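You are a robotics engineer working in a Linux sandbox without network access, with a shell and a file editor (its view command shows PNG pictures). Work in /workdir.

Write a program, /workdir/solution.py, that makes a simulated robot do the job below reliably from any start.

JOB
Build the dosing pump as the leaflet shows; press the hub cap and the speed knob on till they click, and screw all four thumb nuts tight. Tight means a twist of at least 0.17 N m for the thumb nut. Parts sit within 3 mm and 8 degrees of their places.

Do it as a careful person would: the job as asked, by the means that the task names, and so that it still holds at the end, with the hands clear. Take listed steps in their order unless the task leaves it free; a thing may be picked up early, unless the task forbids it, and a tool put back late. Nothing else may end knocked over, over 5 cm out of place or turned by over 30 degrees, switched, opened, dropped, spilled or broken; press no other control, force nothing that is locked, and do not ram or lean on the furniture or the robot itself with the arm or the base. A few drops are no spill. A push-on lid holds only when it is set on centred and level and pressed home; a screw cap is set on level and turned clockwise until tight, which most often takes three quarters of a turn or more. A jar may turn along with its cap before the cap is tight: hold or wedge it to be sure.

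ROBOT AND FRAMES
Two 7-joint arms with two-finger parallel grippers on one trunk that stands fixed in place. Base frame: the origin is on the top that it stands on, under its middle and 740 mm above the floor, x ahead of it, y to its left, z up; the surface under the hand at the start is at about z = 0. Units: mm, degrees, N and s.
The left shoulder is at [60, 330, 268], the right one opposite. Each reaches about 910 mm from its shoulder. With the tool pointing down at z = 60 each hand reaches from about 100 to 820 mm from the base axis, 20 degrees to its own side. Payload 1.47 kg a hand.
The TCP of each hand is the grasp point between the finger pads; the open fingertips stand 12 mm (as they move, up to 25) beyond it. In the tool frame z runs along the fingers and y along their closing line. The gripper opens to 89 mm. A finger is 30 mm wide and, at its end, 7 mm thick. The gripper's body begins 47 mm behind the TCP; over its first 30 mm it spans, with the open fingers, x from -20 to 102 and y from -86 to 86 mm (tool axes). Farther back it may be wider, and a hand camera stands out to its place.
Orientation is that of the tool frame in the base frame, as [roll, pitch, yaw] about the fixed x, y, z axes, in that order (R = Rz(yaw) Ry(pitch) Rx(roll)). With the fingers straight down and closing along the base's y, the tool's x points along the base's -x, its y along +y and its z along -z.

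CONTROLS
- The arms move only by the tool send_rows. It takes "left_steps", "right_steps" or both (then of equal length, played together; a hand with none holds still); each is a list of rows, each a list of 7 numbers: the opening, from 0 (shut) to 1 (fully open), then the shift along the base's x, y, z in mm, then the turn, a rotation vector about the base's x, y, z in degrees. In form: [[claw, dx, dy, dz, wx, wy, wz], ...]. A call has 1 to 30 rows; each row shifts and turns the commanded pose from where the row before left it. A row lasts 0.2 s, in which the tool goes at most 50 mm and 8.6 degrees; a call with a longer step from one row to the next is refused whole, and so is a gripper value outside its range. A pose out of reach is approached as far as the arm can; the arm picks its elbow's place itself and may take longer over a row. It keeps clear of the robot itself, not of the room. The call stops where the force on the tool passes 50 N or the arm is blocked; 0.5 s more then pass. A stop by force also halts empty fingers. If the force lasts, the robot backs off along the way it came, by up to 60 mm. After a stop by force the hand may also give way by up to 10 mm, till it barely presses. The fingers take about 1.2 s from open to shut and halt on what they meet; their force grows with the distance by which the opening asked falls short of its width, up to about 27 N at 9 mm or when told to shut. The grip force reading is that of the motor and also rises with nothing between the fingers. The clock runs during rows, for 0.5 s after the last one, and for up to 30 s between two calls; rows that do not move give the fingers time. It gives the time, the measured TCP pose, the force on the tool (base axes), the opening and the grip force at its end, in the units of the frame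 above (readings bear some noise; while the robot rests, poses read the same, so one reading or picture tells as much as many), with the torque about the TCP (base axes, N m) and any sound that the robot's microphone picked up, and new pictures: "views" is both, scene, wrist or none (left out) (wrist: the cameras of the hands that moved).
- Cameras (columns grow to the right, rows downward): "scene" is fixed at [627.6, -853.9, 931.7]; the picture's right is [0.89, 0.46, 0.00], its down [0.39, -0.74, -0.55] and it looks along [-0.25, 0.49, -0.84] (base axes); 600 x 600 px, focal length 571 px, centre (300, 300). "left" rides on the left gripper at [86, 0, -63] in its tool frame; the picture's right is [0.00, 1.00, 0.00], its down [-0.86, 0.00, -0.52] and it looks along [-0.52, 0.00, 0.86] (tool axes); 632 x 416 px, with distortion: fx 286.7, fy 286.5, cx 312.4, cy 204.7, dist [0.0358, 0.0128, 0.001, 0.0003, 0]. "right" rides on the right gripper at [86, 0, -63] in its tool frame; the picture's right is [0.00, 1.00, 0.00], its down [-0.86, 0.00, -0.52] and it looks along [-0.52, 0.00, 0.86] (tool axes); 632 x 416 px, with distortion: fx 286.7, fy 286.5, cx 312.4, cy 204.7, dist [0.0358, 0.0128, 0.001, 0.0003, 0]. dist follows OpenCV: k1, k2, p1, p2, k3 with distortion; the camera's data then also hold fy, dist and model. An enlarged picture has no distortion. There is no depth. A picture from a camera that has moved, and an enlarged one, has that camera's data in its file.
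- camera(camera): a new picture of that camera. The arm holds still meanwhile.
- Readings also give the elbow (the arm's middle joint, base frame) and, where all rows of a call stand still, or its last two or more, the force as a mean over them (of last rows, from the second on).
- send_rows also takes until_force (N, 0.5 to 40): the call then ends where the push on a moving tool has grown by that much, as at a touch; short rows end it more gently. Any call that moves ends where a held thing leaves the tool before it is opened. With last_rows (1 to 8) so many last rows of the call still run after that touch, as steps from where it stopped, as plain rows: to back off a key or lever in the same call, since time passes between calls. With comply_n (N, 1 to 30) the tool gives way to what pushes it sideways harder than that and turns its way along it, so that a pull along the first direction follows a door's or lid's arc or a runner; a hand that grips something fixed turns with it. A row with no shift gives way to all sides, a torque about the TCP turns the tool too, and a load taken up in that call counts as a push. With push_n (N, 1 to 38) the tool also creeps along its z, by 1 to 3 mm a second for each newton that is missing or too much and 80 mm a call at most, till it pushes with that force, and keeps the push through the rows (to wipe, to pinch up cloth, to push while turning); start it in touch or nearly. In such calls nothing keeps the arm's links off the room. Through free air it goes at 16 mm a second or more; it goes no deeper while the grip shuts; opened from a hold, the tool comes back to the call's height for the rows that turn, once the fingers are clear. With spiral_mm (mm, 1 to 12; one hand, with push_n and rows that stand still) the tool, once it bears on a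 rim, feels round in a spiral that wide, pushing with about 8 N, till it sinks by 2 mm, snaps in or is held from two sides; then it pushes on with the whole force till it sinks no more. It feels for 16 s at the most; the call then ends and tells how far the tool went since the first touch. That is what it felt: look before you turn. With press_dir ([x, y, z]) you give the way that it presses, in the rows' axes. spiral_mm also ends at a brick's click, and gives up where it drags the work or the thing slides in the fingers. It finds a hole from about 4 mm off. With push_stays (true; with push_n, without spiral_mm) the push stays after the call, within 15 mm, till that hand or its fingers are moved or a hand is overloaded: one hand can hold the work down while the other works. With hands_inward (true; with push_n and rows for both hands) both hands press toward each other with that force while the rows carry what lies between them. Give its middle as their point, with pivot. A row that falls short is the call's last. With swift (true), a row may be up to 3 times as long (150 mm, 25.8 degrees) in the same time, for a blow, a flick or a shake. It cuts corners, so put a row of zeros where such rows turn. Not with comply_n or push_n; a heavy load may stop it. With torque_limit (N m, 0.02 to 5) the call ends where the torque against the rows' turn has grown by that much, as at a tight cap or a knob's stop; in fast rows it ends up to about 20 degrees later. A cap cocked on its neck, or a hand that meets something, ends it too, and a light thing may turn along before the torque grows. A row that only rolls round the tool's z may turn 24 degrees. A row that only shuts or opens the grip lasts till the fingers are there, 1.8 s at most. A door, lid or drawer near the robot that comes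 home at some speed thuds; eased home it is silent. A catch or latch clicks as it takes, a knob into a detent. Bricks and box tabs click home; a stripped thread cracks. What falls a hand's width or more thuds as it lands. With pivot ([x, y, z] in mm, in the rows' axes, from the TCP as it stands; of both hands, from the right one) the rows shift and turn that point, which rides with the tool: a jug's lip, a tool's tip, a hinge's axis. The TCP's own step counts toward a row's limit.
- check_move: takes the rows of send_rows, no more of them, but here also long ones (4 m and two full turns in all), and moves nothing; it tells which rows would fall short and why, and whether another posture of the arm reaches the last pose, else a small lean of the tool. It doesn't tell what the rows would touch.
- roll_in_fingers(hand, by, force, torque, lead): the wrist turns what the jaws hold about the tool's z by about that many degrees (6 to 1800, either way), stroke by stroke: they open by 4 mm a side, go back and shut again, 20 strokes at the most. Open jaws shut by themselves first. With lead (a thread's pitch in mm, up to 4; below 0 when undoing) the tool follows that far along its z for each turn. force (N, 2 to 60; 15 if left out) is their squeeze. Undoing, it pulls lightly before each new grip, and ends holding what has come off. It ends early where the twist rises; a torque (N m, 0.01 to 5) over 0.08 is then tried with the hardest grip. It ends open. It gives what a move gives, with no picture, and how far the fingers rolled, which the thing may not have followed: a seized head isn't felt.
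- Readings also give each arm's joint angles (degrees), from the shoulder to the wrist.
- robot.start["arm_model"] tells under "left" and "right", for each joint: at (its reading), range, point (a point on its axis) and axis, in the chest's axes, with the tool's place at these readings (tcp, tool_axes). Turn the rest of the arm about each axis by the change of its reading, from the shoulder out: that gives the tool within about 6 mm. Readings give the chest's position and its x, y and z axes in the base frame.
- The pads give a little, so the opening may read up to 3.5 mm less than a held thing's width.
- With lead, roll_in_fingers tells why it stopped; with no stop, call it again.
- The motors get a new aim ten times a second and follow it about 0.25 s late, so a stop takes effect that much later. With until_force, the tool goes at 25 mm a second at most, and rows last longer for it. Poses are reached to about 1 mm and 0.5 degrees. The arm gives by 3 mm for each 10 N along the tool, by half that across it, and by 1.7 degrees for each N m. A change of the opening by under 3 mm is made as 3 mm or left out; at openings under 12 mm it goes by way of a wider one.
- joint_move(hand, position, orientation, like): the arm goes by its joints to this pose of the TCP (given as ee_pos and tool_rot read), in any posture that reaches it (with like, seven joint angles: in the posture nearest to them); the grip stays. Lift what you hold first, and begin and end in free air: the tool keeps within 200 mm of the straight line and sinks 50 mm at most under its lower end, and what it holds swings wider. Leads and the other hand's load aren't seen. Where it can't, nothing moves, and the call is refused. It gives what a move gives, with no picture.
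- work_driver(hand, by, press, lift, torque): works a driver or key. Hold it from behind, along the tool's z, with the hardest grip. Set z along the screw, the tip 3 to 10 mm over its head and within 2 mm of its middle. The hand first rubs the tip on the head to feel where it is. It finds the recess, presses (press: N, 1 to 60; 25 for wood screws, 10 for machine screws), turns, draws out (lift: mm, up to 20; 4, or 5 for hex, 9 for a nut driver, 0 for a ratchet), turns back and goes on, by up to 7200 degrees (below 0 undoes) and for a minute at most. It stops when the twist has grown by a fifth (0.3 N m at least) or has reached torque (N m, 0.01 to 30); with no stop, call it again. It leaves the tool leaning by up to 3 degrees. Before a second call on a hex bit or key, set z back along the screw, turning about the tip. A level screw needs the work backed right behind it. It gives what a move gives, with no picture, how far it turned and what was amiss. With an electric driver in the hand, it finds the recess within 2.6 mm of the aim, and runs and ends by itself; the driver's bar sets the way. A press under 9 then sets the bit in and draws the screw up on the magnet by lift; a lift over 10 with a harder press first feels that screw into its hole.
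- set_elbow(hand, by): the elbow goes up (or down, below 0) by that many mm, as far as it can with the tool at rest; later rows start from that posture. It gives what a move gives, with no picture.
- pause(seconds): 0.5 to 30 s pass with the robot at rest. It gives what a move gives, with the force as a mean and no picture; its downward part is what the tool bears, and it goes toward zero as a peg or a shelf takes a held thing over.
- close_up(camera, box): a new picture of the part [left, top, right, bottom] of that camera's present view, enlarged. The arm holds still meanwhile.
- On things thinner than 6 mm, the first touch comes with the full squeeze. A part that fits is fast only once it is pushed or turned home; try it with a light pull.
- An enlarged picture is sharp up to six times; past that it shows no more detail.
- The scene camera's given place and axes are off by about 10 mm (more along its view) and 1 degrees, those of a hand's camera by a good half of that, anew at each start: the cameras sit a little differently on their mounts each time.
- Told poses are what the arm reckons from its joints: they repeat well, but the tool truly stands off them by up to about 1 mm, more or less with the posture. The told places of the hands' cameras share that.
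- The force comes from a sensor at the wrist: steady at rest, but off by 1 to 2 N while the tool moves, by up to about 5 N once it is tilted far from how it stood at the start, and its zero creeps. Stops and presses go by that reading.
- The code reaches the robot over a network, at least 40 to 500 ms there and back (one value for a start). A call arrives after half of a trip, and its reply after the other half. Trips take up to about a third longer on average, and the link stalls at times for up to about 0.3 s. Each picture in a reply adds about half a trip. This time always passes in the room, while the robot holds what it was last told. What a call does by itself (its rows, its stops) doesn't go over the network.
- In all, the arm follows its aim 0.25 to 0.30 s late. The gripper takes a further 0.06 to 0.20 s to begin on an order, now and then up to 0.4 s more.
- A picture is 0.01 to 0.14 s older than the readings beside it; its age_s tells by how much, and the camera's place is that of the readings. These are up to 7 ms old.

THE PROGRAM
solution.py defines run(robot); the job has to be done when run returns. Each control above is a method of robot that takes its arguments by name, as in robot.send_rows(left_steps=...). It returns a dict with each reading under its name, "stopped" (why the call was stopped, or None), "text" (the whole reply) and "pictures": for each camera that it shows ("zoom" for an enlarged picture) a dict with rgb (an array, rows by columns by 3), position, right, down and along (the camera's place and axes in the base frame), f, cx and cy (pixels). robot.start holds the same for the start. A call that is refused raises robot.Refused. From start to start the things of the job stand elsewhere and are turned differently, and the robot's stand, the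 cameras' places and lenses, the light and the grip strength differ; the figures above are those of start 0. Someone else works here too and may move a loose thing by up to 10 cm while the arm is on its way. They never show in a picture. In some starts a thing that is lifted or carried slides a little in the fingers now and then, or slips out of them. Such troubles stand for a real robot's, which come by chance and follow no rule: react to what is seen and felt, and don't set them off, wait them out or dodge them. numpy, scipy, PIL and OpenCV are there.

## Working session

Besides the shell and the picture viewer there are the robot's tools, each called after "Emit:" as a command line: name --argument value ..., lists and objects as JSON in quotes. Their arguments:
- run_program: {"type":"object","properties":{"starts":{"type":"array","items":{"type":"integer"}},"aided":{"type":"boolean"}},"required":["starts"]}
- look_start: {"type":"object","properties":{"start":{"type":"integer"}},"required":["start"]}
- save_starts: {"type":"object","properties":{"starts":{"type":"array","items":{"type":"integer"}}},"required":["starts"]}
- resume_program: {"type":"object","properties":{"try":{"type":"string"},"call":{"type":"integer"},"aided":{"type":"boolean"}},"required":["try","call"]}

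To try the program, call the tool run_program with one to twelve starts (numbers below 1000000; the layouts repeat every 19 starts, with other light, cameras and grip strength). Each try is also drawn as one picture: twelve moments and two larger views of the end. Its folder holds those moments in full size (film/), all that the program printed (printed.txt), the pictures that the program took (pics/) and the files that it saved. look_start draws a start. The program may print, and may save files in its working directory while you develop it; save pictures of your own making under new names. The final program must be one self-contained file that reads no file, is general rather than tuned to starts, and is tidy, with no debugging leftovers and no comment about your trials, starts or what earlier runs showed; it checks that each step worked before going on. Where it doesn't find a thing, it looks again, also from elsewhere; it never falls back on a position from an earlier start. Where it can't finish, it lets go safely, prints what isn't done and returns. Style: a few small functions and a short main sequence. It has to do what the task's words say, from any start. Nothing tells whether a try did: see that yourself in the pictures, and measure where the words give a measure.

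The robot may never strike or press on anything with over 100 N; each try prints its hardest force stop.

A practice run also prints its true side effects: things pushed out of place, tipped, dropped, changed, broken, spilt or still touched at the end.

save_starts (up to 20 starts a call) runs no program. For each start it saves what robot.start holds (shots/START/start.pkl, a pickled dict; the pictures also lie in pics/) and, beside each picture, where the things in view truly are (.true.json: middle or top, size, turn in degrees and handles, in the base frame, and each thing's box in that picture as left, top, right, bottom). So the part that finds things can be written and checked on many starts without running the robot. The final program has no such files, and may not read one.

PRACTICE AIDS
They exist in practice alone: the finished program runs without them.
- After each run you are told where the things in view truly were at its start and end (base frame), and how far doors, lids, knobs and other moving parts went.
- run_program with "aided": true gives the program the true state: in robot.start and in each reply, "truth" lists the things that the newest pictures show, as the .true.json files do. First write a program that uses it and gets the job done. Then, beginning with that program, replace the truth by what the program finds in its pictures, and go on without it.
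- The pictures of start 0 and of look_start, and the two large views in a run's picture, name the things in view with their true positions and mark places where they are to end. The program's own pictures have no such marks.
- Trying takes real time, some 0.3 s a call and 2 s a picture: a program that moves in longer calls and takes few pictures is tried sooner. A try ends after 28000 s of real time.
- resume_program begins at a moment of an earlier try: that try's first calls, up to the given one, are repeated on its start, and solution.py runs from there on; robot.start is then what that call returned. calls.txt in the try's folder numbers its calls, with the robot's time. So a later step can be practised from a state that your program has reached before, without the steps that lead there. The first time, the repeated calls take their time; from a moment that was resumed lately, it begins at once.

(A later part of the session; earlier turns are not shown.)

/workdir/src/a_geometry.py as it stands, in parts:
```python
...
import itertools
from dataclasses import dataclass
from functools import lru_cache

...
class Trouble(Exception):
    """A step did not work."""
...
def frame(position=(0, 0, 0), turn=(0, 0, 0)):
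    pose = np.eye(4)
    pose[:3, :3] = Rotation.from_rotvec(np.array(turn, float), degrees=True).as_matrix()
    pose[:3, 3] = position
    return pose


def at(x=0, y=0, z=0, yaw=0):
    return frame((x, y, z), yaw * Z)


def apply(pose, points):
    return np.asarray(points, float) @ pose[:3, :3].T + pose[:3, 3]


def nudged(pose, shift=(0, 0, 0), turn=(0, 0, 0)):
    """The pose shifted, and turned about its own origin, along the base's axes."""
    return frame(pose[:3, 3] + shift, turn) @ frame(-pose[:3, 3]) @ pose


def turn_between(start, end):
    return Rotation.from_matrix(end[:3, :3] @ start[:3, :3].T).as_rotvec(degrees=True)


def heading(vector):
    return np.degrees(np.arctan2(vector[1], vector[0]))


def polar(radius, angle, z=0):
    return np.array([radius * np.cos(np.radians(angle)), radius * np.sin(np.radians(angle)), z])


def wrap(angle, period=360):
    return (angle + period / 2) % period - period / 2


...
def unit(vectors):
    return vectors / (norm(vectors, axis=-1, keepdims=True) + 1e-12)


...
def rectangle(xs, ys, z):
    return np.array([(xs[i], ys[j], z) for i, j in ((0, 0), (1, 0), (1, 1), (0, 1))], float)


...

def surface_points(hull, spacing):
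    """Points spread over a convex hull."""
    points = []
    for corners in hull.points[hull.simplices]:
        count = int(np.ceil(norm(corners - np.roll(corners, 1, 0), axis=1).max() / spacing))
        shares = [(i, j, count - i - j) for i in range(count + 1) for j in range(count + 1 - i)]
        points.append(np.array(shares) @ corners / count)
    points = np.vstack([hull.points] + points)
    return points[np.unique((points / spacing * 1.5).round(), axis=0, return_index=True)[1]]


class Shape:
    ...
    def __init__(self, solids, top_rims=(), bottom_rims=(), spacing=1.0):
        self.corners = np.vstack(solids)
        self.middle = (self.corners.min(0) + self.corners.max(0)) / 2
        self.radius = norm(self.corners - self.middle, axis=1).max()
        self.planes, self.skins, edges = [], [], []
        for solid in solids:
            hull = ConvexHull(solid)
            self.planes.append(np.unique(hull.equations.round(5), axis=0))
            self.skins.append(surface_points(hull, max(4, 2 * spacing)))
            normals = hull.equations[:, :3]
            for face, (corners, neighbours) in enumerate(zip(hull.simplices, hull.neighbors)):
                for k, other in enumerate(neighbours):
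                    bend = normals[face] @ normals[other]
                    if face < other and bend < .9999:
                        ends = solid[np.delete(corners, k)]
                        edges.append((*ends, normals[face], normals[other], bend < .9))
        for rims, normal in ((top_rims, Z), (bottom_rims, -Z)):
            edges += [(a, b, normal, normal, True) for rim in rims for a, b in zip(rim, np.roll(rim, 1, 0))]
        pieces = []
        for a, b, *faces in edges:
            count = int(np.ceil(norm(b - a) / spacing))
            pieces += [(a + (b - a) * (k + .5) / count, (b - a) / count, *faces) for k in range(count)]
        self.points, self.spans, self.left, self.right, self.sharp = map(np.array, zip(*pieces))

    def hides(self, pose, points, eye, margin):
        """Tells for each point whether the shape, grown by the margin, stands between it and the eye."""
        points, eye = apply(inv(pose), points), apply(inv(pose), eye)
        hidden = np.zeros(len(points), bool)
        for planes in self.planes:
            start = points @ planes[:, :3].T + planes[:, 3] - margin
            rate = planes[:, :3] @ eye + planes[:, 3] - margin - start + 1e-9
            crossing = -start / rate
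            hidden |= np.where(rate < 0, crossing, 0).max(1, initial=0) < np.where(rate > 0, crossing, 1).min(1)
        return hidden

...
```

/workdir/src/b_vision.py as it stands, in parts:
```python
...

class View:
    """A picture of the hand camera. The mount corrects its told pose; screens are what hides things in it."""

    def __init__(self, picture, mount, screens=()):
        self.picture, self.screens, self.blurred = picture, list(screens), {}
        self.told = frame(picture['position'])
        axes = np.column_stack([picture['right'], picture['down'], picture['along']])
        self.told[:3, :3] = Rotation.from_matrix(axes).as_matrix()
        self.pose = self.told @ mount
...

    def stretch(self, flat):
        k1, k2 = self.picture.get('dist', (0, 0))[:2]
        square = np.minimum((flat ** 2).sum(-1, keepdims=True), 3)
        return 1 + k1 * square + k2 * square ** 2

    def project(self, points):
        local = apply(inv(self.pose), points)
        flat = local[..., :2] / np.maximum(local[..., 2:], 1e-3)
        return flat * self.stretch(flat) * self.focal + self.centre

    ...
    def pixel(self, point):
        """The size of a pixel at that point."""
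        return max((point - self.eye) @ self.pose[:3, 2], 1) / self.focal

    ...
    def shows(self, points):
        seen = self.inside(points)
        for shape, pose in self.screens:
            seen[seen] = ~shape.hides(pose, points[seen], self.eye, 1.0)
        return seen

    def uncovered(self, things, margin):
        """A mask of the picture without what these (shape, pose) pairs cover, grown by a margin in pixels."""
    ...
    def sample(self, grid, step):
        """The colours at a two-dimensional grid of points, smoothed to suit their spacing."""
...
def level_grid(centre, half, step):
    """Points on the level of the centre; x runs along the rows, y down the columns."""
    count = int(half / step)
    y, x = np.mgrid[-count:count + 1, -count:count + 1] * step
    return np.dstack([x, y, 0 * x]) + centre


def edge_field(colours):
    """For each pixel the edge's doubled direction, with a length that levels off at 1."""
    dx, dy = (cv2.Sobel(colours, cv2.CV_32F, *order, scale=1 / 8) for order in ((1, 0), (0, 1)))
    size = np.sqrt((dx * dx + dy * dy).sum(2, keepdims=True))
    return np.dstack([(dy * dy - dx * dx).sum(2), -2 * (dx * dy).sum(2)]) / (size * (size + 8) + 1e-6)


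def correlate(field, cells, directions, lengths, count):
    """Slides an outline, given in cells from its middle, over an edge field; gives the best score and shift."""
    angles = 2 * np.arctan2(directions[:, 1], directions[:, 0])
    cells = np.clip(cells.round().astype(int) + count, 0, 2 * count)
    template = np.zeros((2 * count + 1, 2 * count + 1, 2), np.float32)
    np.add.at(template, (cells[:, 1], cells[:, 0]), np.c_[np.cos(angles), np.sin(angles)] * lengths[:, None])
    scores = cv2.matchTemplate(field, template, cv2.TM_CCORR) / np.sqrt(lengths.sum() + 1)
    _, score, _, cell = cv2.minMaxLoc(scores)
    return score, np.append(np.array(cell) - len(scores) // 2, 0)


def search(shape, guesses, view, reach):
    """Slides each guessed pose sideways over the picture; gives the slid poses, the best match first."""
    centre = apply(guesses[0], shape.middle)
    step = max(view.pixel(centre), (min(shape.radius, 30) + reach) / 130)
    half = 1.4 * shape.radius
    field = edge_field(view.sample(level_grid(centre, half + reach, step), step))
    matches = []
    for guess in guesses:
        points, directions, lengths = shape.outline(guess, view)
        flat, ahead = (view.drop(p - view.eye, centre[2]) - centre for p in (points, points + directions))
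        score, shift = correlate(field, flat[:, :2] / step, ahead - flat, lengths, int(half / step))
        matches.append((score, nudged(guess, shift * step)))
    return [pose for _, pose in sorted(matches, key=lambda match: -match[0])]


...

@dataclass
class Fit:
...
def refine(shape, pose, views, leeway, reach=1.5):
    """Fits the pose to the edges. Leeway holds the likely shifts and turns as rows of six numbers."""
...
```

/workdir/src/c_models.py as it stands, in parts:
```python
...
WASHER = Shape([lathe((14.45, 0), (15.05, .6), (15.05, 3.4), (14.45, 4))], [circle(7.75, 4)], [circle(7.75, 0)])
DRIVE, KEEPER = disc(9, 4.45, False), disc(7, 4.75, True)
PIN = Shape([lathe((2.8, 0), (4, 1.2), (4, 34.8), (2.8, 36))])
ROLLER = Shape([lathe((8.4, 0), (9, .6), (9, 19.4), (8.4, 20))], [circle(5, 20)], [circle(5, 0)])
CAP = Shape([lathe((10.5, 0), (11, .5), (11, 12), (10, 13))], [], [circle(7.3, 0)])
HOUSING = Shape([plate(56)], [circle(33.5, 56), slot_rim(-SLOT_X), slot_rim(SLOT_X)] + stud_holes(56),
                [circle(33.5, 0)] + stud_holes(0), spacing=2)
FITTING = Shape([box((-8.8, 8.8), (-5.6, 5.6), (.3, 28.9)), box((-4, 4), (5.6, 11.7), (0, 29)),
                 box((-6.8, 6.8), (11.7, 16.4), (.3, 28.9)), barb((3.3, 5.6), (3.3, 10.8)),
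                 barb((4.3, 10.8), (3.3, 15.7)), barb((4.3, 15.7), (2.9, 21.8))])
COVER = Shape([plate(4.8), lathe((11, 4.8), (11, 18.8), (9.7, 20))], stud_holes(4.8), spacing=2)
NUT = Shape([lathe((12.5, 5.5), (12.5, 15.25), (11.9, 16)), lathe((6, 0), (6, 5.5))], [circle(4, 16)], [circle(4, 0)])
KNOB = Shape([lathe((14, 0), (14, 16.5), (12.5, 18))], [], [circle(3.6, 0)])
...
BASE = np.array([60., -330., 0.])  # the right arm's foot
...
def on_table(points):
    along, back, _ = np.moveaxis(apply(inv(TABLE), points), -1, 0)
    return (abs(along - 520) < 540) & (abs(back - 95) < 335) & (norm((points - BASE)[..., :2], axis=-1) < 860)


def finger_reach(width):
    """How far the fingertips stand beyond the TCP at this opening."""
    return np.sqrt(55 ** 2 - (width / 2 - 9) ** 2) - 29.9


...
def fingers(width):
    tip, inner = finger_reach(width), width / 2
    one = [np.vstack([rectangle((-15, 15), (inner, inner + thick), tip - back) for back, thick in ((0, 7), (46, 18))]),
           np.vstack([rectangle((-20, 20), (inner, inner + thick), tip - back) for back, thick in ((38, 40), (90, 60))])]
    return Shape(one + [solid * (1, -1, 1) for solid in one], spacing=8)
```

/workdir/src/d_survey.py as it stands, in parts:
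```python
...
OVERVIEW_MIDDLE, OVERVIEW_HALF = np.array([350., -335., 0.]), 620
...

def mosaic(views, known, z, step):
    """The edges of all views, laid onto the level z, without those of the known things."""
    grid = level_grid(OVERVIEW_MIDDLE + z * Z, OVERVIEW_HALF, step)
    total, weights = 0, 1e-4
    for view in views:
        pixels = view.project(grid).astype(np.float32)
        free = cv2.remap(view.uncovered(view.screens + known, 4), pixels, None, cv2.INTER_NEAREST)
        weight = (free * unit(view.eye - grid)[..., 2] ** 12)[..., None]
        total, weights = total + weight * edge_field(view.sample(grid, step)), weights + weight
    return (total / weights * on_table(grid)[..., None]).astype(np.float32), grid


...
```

```bash
cd /workdir; python3 - <<'E'
s=open('src/a_geometry.py').read()
a=s.index('    def hides(')
s=s[:a]+'''    def hides(self, pose, points, eye):
        """Tells for each point whether the shape stands between it and the eye."""
        points, eye = apply(inv(pose), points), apply(inv(pose), eye)
        hidden, rays = np.zeros(len(points), bool), unit(points - eye)
        for planes, (middle, radius) in zip(self.planes, self.balls):
            near = norm(np.cross(middle - eye, rays), axis=1) < radius
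            start = points[near] @ planes[:, :3].T + planes[:, 3] + .25
            rate = planes[:, :3] @ eye + planes[:, 3] + .25 - start + 1e-9
            crossing = -start / rate
            hidden[near] |= np.where(rate < 0, crossing, 0).max(1) < np.where(rate > 0, crossing, 1).min(1)
        return hidden

    def outline(self, pose, view):
        """The edge pieces that the view shows: their points, directions and lengths."""
        sight = apply(inv(pose), view.eye) - self.points
        left, right = (self.left * sight).sum(1) > 0, (self.right * sight).sum(1) > 0
        drawn = (left != right) | (self.sharp & left)
        points, spans = apply(pose, self.points[drawn]), self.spans[drawn] @ pose[:3, :3].T
        keep = view.shows(points)
        if len(self.planes) > 1:
            keep &= ~self.hides(pose, points, view.eye)
        points, spans = points[keep], spans[keep]
        return points, unit(spans), norm(np.cross(spans, unit(points - view.eye)), axis=1)

    def foot(self, pose):
        return apply(pose, self.corners)[:, 2].min()

    def rested(self, attitude, place):
        """The pose with this attitude in which the shape's middle stands over the place, its foot on it."""
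        pose = nudged(attitude, place - apply(attitude, self.middle))
        return nudged(pose, (place[2] - self.foot(pose)) * Z)

'''
s=s.replace('''        self.middle = (self.corners.min(0) + self.corners.max(0)) / 2
        self.radius = norm(self.corners - self.middle, axis=1).max()
''','''        self.middle, self.radius = ball(self.corners)
        self.balls = [ball(solid) for solid in solids]
''').replace('''def surface_points(''','''def ball(points):
    middle = (points.min(0) + points.max(0)) / 2
    return middle, norm(points - middle, axis=1).max()


def surface_points(''')
s=s.replace("@dataclass","@dataclass").replace("from dataclasses import dataclass\n","from dataclasses import dataclass, field\n")
open('src/a_geometry.py','w').write(s)

s=open('src/b_vision.py').read()
a=s.index('class View:'); b=s.index('    def stretch')
s=s[:a]+'''def told_pose(picture):
    pose = frame(picture['position'])
    axes = np.column_stack([picture['right'], picture['down'], picture['along']])
    pose[:3, :3] = Rotation.from_matrix(axes).as_matrix()
    return pose


class View:
    """A picture from a camera at a pose. Screens are the (shape, pose) pairs that hide things in it."""

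    def __init__(self, picture, pose, screens=()):
        self.picture, self.pose, self.screens, self.blurred = picture, pose, list(screens), {}
        self.eye = pose[:3, 3]
        self.size = np.array(picture['rgb'].shape[1::-1])
        self.focal, self.centre = picture['f'], np.array([picture['cx'], picture['cy']])

'''+s[b:]
s=s.replace("self.eye, 1.0)","self.eye)")
s=s.replace("def correlate(field,","def correlate(edges,").replace("cv2.matchTemplate(field,","cv2.matchTemplate(edges,").replace("    field = edge_field(view","    edges = edge_field(view").replace("correlate(field, flat","correlate(edges, flat")
open('src/b_vision.py','w').write(s)

s=open('src/c_models.py').read()
s=s.replace('''    tip, inner = finger_reach(width), width / 2
    one = [np.vstack([rectangle((-15, 15), (inner, inner + thick), tip - back) for back, thick in ((0, 7), (46, 18))]),''','''    """The fingers and their links in the tool's frame, a little oversize."""
    tip, inner = finger_reach(width) + 1.5, width / 2 - .7
    one = [np.vstack([rectangle((-17, 17), (inner, inner + thick), tip - back) for back, thick in ((0, 9), (46, 20))]),''')
open('src/c_models.py','w').write(s)

s=open('src/d_survey.py').read()
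a=s.index('def mosaic(')
s=s[:a]+'''def mosaic(views, known, z, step, measure):
    """A measure of the colours in all views, laid onto the level z, without what the known things cover."""
    grid = level_grid(OVERVIEW_MIDDLE + z * Z, OVERVIEW_HALF, step)
    total, weights = 0, 1e-4
    for view in views:
        pixels = view.project(grid).astype(np.float32)
        free = cv2.remap(view.uncovered(view.screens + known, 3), pixels, None, cv2.INTER_NEAREST)
        weight = (free * unit(view.eye - grid)[..., 2] ** 12)[..., None]
        total, weights = total + weight * np.atleast_3d(measure(view.sample(grid, step))), weights + weight
    return (total / weights * on_table(grid)[..., None]).astype(np.float32), grid


def find_large(shape, z, foot, views, known, period=360):
    """The likeliest pose of a large thing, by the edges of its face at the height z over its foot."""
    step = shape.radius / 40
    edges, _ = mosaic(views, known, foot + z, step, edge_field)
    face = shape.sharp & (abs(shape.points[:, 2] - z) < .1)
    matches = []
    for yaw in np.arange(0, period, 3):
        pose = at(yaw=yaw) @ frame(-shape.middle * (1, 1, 0))
        spans = apply(at(yaw=yaw), shape.spans[face])
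        score, shift = correlate(edges, apply(pose, shape.points[face])[:, :2] / step, spans, norm(spans, axis=1), 40)
        matches.append((score, nudged(pose, OVERVIEW_MIDDLE + shift * step + foot * Z)))
    return refine(shape, max(matches, key=lambda match: match[0])[1], views, [4, 4, 0, 0, 0, 3], 4).pose


def peaks(score, grid, least, count):
    """The grid's points with the highest scores, at least 22 mm apart."""
    spots = []
    while score.max() > least and len(spots) < count:
        spots.append(grid.reshape(-1, 3)[score.argmax()])
        score = score * (norm(grid - spots[-1], axis=2) > 22)
    return spots


def painted(colours, paint):
    """1 where white-balanced colours have this paint: a range of hues, or None for something small and dark."""
    hue, saturation, value = cv2.split(cv2.cvtColor(colours.astype(np.float32), cv2.COLOR_RGB2HSV))
    if paint is None:
        surround = cv2.morphologyEx(value, cv2.MORPH_CLOSE, np.ones((31, 31)))
        return ((value < .5 * surround) & (saturation < .35)).astype(np.float32)
    return ((abs(wrap(hue - np.mean(paint))) < np.ptp(paint) / 2) & (saturation > .33) & (value > 25)).astype(np.float32)


def painted_spots(views, known, z, paint, balance):
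    share, grid = mosaic(views, known, z, 2, lambda colours: painted(colours * balance, paint))
    return peaks(cv2.GaussianBlur(share, (0, 0), 3), grid, .15, 12)


def outlined_spots(views, known, z):
    """Places with closed outlines that belong to nothing known, the clearest first."""
    edges, grid = mosaic(views, known, z, 1.3, edge_field)
    edges *= np.maximum(1 - .3 / (norm(edges, axis=2, keepdims=True) + 1e-6), 0)
    all_edges, straight = (cv2.GaussianBlur(part, (0, 0), 6) for part in (norm(edges, axis=2), edges))
    return peaks(all_edges - norm(straight, axis=2), grid, .005, 20)

'''
open('src/d_survey.py','w').write(s)
E
cat > src/e_hand.py <<'E'

# ---------------------------------------------------------------- the hand

GAP = 4  # between an open finger and the part


def tool_pose(position, yaw, tilt=0):
    """The fingers point down with the camera behind the yaw's direction; a tilt swings them to its side."""
    return frame(position, yaw * Z) @ frame(turn=(tilt + 180) * Y)


def backed(pose, distance):
    return pose @ at(z=-distance)


def raised(pose, distance):
    return nudged(pose, distance * Z)


def wrist(pose):
    """Where the wrist is, seen from the arm's foot, and how far it is rolled; 180 is the middle of its range."""
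    place = backed(pose, 300)[:3, 3] - BASE
    return norm(place[:2]), heading(place), (heading(pose[:, 1]) - 90 - heading(place)) % 360


def strain(pose):
    """How awkward a pose is for the arm."""
    radius, _, roll = wrist(pose)
    return (abs(roll - 180) / 130) ** 6 + max(0, 215 - radius, radius - 700) / 8


def hand_boxes(width):
    """The room that the hand takes while it opens from this width: x from, x to, |y| from, |y| to, z up to."""
    tip, inner, outer = max(finger_reach(width), finger_reach(width + 2 * GAP)), width / 2, width / 2 + GAP
    return [(-15, 15, inner, outer + 8, tip), (-15, 15, inner, outer + 12, tip - 8),
            (-15, 15, inner, outer + 18, tip - 25), (-20, 20, inner, outer + 33, tip - 46),
            (-20, 20, 0, max(outer + 42, 52), -47), (0, 102, 0, 24, -47), (-42, 42, 0, 55, -77), (-70, 70, 0, 70, -210)]


def clearance(points, pose, boxes, ahead=1):
    """The least sideways gap between the points and the hand as it goes that far ahead along its z."""
    corners = [(x, side * y, z) for *xs, _, y, z in boxes for x in xs for side in (-1, 1)]
    if apply(pose, corners)[:, 2].min() < min(ahead, 1):
        return -1
    x, y, z = apply(inv(pose), points).T
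    near = (abs(x) < 130) & (abs(y) < 120) & (z > -380)
    x, y, z = x[near], abs(y[near]), z[near]
    return min(np.max([x0 - x, x - x1, y0 - y, y - y1], axis=0)[z < end + ahead].min(initial=25)
               for x0, x1, y0, y1, end in boxes)


def swing(start, goal, height=None, ramp=.25, spacing=20):
    """Poses from start to goal that go round the arm's foot, by way of a height."""
    (_, start_angle, start_roll), (_, goal_angle, goal_roll) = wrist(start), wrist(goal)
    yaw = wrap(goal_angle - start_angle) + goal_roll - start_roll
    tipping = turn_between(start, nudged(goal, turn=-yaw * Z))
    a, b = start[:3, 3] - BASE, goal[:3, 3] - BASE
    sweep = wrap(heading(b) - heading(a))
    steps = max(norm(b - a) + abs(np.radians(sweep)) * 100, (abs(yaw) + norm(tipping)) * 5) / spacing
    stages = [(0, a[2]), (1, b[2])] if height is None else [(0, a[2]), (ramp, height), (1 - ramp, height), (1, b[2])]
    path = []
    for first, last in zip(np.array(stages), np.array(stages[1:])):
        count = int(np.ceil(np.hypot((last[0] - first[0]) * steps, (last[1] - first[1]) / spacing)))
        for share, z in np.linspace(first, last, count + 1)[1:]:
            pose = nudged(nudged(start, turn=tipping * share), turn=yaw * share * Z)
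            pose[:3, 3] = BASE + polar(np.interp(share, (0, 1), (norm(a[:2]), norm(b[:2]))), heading(a) + sweep * share, z)
            path.append(pose)
    return path[:-1] + [goal]


class Hand:
    """The right hand, its camera, and what it holds."""

    def __init__(self, robot):
        self.robot, self.claw, self.mount, self.heard = robot, 1., np.eye(4), ''
        self.read(robot.start)
        self.lens = robot.start['pictures']['right']
        self.camera = inv(self.pose) @ told_pose(self.lens)

    def read(self, reply):
        self.pose = frame(reply['right_ee_pos'])
        self.pose[:3, :3] = Rotation.from_euler('xyz', reply['right_tool_rot'], degrees=True).as_matrix()
        self.width, self.force = reply['right_width'], np.array(reply['right_ft_force'])
        self.heard += reply['text']
        return reply['stopped']

    def rows(self, path, step, turn):
        rows = []
        for start, end in zip([self.pose] + path, path):
            move = np.r_[end[:3, 3] - start[:3, 3], turn_between(start, end)]
            count = int(max(norm(move[:3]) / step, norm(move[3:]) / turn)) + 1
            rows += [[self.claw, *(move / count).tolist()]] * count
        return rows

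    def send(self, rows, **options):
        """Plays the rows; gives the reason if they were stopped."""
        for first in range(0, len(rows), 30):
            stopped = self.read(self.robot.send_rows(right_steps=rows[first:first + 30], **options))
            if stopped:
                return stopped
        return None

    def follow(self, path, step=48):
        stopped = self.send(self.rows(path, step, 8.4))
        if stopped or norm(self.pose[:3, 3] - path[-1][:3, 3]) > 6 or norm(turn_between(self.pose, path[-1])) > 4:
            raise Trouble(stopped or 'the arm fell short')

    def feel(self, goal, step=2.5, force=5):
        """Goes straight to the goal, or until it meets something; gives the distance that is left."""
        self.send(self.rows([goal], step, 1.5), until_force=force)
        return norm(self.pose[:3, 3] - goal[:3, 3])

    def grip(self, width):
        self.claw = float(np.clip(width / 88.8, 0, 1))
        self.send([[self.claw] + [0.] * 6] * 2)

    def reaches(self, path):
        return 'short' not in self.robot.check_move(right_steps=self.rows(path, 2000, 170))['text']

    def foresee(self, pose, screens=()):
        """The view that the camera would have from this pose of the tool."""
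        return View(self.lens, pose @ self.camera @ self.mount, screens)

    def look(self, point=None, radius=None, screens=()):
        """A new picture, enlarged around a point if one is given."""
        if point is None:
            picture = self.robot.camera(camera='right')['pictures']['right']
        else:
            whole = self.foresee(self.pose)
            half = np.clip(radius / whole.pixel(point), 36, 200)
            middle = np.clip(whole.project(point), half, whole.size - half)
            area = [int(value) for value in (*(middle - half), *(middle + half))]
            picture = self.robot.close_up(camera='right', box=area)['pictures']['zoom']
        return View(picture, told_pose(picture) @ self.mount, [(fingers(round(self.width)), self.pose), *screens])


def park_left_arm(robot):
    place, rows = np.array(robot.start['left_ee_pos'], float), []
    for goal in (np.array([*place[:2], max(place[2], 400)]), np.array([230, 170, 560])):
        count = int(norm(goal - place) / 45) + 1
        rows += [[1., *((goal - place) / count).tolist(), 0., 0., 0.]] * count
        place = goal
    robot.send_rows(left_steps=rows)

E
cat > src/f_kinds.py <<'E'

# ---------------------------------------------------------------- the kinds of parts and how they are gripped

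ROUND = range(0, 360, 15)


@dataclass
class Grip:
    pose: np.ndarray  # of the tool, in the part's frame
    width: float
    cost: float = 0


def grips(width, tips, yaws=(0,), offsets=((0, 0),), cost=0):
    """Grips from above with the fingertips at these heights; those listed first are preferred."""
    return [Grip(at(yaw=yaw) @ tool_pose((x, y, tip + finger_reach(width)), 0), width, cost + .4 * i + .3 * j)
            for i, tip in enumerate(tips) for j, (x, y) in enumerate(offsets) for yaw in yaws]


@dataclass(eq=False)
class Kind:
    name: str
    shape: Shape
    grips: list
    turns: tuple = ROUND  # the turns about its axis that leave it looking the same
    paint: tuple = ()  # its range of hues; None for black
    count: int = 1
    two_way: bool = False  # either end may be up
    face: float = 0  # on a large part, the height of the face by which it is found

    def attitudes(self):
        """The ways in which it can rest on a table."""
        period = 360 // len(self.turns)
        yaws = [0] if self.turns is ROUND else range(0, period, 6)
        tips = [0] if self.two_way or self.face else [0, 180]
        poses = [at(yaw=yaw) @ frame(turn=tip * X) for tip in tips for yaw in yaws]
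        if np.ptp(self.shape.corners[:, 2]) > 10 and not self.face:
            sides = [90 * X] if self.turns is ROUND else [90 * X, 90 * Y, -90 * Y]
            poses += [at(yaw=yaw) @ frame(turn=side) for side in sides for yaw in range(0, 180 if self.two_way else 360, 10)]
        return poses


@dataclass(eq=False)
class Thing:
    shape: Shape
    pose: np.ndarray
    kind: Kind = None

    @property
    def middle(self):
        return apply(self.pose, self.shape.middle)


BESIDE = ((0, 0), (5, 0), (-5, 0))
THIRDS, DISC_YAWS = (0, 120, 240), range(0, 120, 15)
FITTING_GRIPS = [Grip(tool_pose((0, -10, tip + finger_reach(17.6)), yaw), 17.6, cost)
                 for tip, cost in ((9, 0), (15, .5)) for yaw in (90, 270)]
WALL_GRIPS = [Grip(at(yaw=yaw) @ tool_pose((0, 40, 44 + finger_reach(20)), turn), 20)
              for yaw in (0, 90, 270) for turn in (0, 180)]
YELLOW = (30, 75)

THRUST_WASHER = Kind('thrust washer', WASHER, grips(30, (-1, .8)), two_way=True)
DRIVE_DISC = Kind('drive disc', DRIVE, grips(58, (0, 1.5), DISC_YAWS), THIRDS, None)
ROLLER_PIN = Kind('roller pin', PIN, grips(8, (20,), offsets=BESIDE), count=3, two_way=True)
YELLOW_ROLLER = Kind('roller', ROLLER, grips(18, (6, 13.5), offsets=BESIDE), paint=YELLOW, count=3, two_way=True)
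KEEPER_DISC = Kind('keeper disc', KEEPER, grips(58, (1.2,), DISC_YAWS), THIRDS, (12, 34))
HUB_CAP = Kind('hub cap', CAP, grips(22, (4,), offsets=BESIDE), paint=(85, 170))
TRACK_HOUSING = Kind('track housing', HOUSING, WALL_GRIPS, (0,), face=56)
INLET = Kind('inlet fitting', FITTING, FITTING_GRIPS, (0,), (185, 235))
OUTLET = Kind('outlet fitting', FITTING, FITTING_GRIPS, (0,), (-20, 12))
PUMP_COVER = Kind('cover', COVER, grips(22, (7,), range(0, 90, 15)), (0, 90, 180, 270), face=4.8)
THUMB_NUT = Kind('thumb nut', NUT, grips(25, (5,), offsets=BESIDE), paint=YELLOW, count=4)
SPEED_KNOB = Kind('speed knob', KNOB, grips(28, (4, 9), offsets=BESIDE), paint=None)
KINDS = [TRACK_HOUSING, PUMP_COVER, KEEPER_DISC, DRIVE_DISC, THRUST_WASHER, ROLLER_PIN,
         INLET, OUTLET, HUB_CAP, THUMB_NUT, YELLOW_ROLLER, SPEED_KNOB]
TRAY_PLACES = [(DRIVE_DISC, (-75, 55, 20)), (KEEPER_DISC, (0, 55, 20)), (THRUST_WASHER, (70, 55, 20)),
               (ROLLER_PIN, (-75, -15, 4)), (ROLLER_PIN, (-25, -15, 4)), (ROLLER_PIN, (25, -15, 4))]

E
```

```text
(no output)
```

```bash
cd /workdir; ls; ls src w runs; wc -l src/*.py; cat src/a_geometry.py
```

```text
pics
runs
shots
solution.py
src
start0
w
runs:
002_start1
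003_start0
004_start11
004_start4
005_start0
005_start1
005_start10
005_start12
005_start13
005_start2
005_start3
005_start5
005_start6
005_start7
005_start8
005_start9
006_start14
006_start15
006_start16
006_start17
006_start18
007_start11
007_start12
007_start18
008_start14
009_start12
010_start12

src:
a_geometry.py
b_vision.py
c_models.py
d_survey.py
e_hand.py
f_kinds.py

w:
__pycache__
build.py
cal0.py
cal11.pkl
cal12.pkl
cal18.pkl
draw.py
fit9.py
geo.py
large0.pkl
large1.pkl
large10.pkl
large11.pkl
large12.pkl
large13.pkl
large14.pkl
large15.pkl
large16.pkl
large17.pkl
large18.pkl
large2.pkl
large3.pkl
large4.pkl
large5.pkl
large6.pkl
large7.pkl
large8.pkl
large9.pkl
layouts.pkl
leaf.py
leaf0.png
leaf1.png
leaf2.png
leaf2.py
lib.py
list.py
m1.png
m2.png
m3.png
meas.py
meas2.py
merge.py
mont.py
nuts.py
pump.py
sc0.png
sc12.png
sc18.png
sc6.png
show9.py
surv.py
t_spot.py
t_surv.py
tune.py
tune2.py
  175 src/a_geometry.py
  175 src/b_vision.py
   90 src/c_models.py
   97 src/d_survey.py
  144 src/e_hand.py
   78 src/f_kinds.py
  759 total
"""Builds the dosing pump with the right arm, guided by the camera on its hand.

Each part is a small geometric model that is fitted to the edges in the pictures: where it lies,
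how it sits in the fingers, and whether it has reached its seat. Units are mm, degrees and N.
"""
import itertools
from dataclasses import dataclass, field
from functools import lru_cache

import cv2
import numpy as np
from numpy.linalg import inv, norm
from scipy.optimize import least_squares
from scipy.spatial import ConvexHull
from scipy.spatial.transform import Rotation


class Trouble(Exception):
    """A step did not work."""


# ---------------------------------------------------------------- poses (4 x 4 matrices)

X, Y, Z = np.eye(3)


def frame(position=(0, 0, 0), turn=(0, 0, 0)):
    pose = np.eye(4)
    pose[:3, :3] = Rotation.from_rotvec(np.array(turn, float), degrees=True).as_matrix()
    pose[:3, 3] = position
    return pose


def at(x=0, y=0, z=0, yaw=0):
    return frame((x, y, z), yaw * Z)


def apply(pose, points):
    return np.asarray(points, float) @ pose[:3, :3].T + pose[:3, 3]


def nudged(pose, shift=(0, 0, 0), turn=(0, 0, 0)):
    """The pose shifted, and turned about its own origin, along the base's axes."""
    return frame(pose[:3, 3] + shift, turn) @ frame(-pose[:3, 3]) @ pose


def turn_between(start, end):
    return Rotation.from_matrix(end[:3, :3] @ start[:3, :3].T).as_rotvec(degrees=True)


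def heading(vector):
    return np.degrees(np.arctan2(vector[1], vector[0]))


def polar(radius, angle, z=0):
    return np.array([radius * np.cos(np.radians(angle)), radius * np.sin(np.radians(angle)), z])


def wrap(angle, period=360):
    return (angle + period / 2) % period - period / 2


def lean(pose):
    return np.degrees(np.arccos(np.clip(pose[2, 2], -1, 1)))


def unit(vectors):
    return vectors / (norm(vectors, axis=-1, keepdims=True) + 1e-12)


# ---------------------------------------------------------------- shapes

def circle(radius, z=0, x=0, y=0):
    count = 24 if radius < 6 else 40
    return np.array([polar(radius, angle, z) + (x, y, 0) for angle in np.arange(count) * 360 / count])


def lathe(*profile, x=0, y=0):
    return np.vstack([circle(radius, z, x, y) for radius, z in profile])


def rectangle(xs, ys, z):
    return np.array([(xs[i], ys[j], z) for i, j in ((0, 0), (1, 0), (1, 1), (0, 1))], float)


def box(xs, ys, zs):
    return np.vstack([rectangle(xs, ys, z) for z in zs])


def rounded_square(half, radius, z):
    return np.array([polar((half - radius) * 2 ** .5, corner, z) + polar(radius, corner + step)
                     for corner in (45, 135, 225, 315) for step in (-45, -27, -9, 9, 27, 45)])


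def triangle(side, tip, z):
    """A triangle with cut corners, from the distances of its sides and tips; one tip is at +x."""
    half = (2 * side - tip) / 3 ** .5
    return np.vstack([apply(at(yaw=yaw), [(tip, -half, z), (tip, half, z)]) for yaw in (0, 120, 240)])


def ball(points):
    middle = (points.min(0) + points.max(0)) / 2
    return middle, norm(points - middle, axis=1).max()


def surface_points(hull, spacing):
    """Points spread over a convex hull."""
    points = []
    for corners in hull.points[hull.simplices]:
        count = int(np.ceil(norm(corners - np.roll(corners, 1, 0), axis=1).max() / spacing))
        shares = [(i, j, count - i - j) for i in range(count + 1) for j in range(count + 1 - i)]
        points.append(np.array(shares) @ corners / count)
    points = np.vstack([hull.points] + points)
    return points[np.unique((points / spacing * 1.5).round(), axis=0, return_index=True)[1]]


class Shape:
    """Convex solids, and closed rims that lie on their top or bottom faces."""

    def __init__(self, solids, top_rims=(), bottom_rims=(), spacing=1.0):
        self.corners = np.vstack(solids)
        self.middle, self.radius = ball(self.corners)
        self.balls = [ball(solid) for solid in solids]
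        self.planes, self.skins, edges = [], [], []
        for solid in solids:
            hull = ConvexHull(solid)
            self.planes.append(np.unique(hull.equations.round(5), axis=0))
            self.skins.append(surface_points(hull, max(4, 2 * spacing)))
            normals = hull.equations[:, :3]
            for face, (corners, neighbours) in enumerate(zip(hull.simplices, hull.neighbors)):
                for k, other in enumerate(neighbours):
                    bend = normals[face] @ normals[other]
                    if face < other and bend < .9999:
                        ends = solid[np.delete(corners, k)]
                        edges.append((*ends, normals[face], normals[other], bend < .9))
        for rims, normal in ((top_rims, Z), (bottom_rims, -Z)):
            edges += [(a, b, normal, normal, True) for rim in rims for a, b in zip(rim, np.roll(rim, 1, 0))]
        pieces = []
        for a, b, *faces in edges:
            count = int(np.ceil(norm(b - a) / spacing))
            pieces += [(a + (b - a) * (k + .5) / count, (b - a) / count, *faces) for k in range(count)]
        self.points, self.spans, self.left, self.right, self.sharp = map(np.array, zip(*pieces))

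    def hides(self, pose, points, eye):
        """Tells for each point whether the shape stands between it and the eye."""
        points, eye = apply(inv(pose), points), apply(inv(pose), eye)
        hidden, rays = np.zeros(len(points), bool), unit(points - eye)
        for planes, (middle, radius) in zip(self.planes, self.balls):
            near = norm(np.cross(middle - eye, rays), axis=1) < radius
            start = points[near] @ planes[:, :3].T + planes[:, 3] + .25
            rate = planes[:, :3] @ eye + planes[:, 3] + .25 - start + 1e-9
            crossing = -start / rate
            hidden[near] |= np.where(rate < 0, crossing, 0).max(1) < np.where(rate > 0, crossing, 1).min(1)
        return hidden

    def outline(self, pose, view):
        """The edge pieces that the view shows: their points, directions and lengths."""
        sight = apply(inv(pose), view.eye) - self.points
        left, right = (self.left * sight).sum(1) > 0, (self.right * sight).sum(1) > 0
        drawn = (left != right) | (self.sharp & left)
        points, spans = apply(pose, self.points[drawn]), self.spans[drawn] @ pose[:3, :3].T
        keep = view.shows(points)
        if len(self.planes) > 1:
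            keep &= ~self.hides(pose, points, view.eye)
        points, spans = points[keep], spans[keep]
        return points, unit(spans), norm(np.cross(spans, unit(points - view.eye)), axis=1)

    def foot(self, pose):
        return apply(pose, self.corners)[:, 2].min()

    def rested(self, attitude, place):
        """The pose with this attitude in which the shape's middle stands over the place, its foot on it."""
        pose = nudged(attitude, place - apply(attitude, self.middle))
        return nudged(pose, (place[2] - self.foot(pose)) * Z)
```

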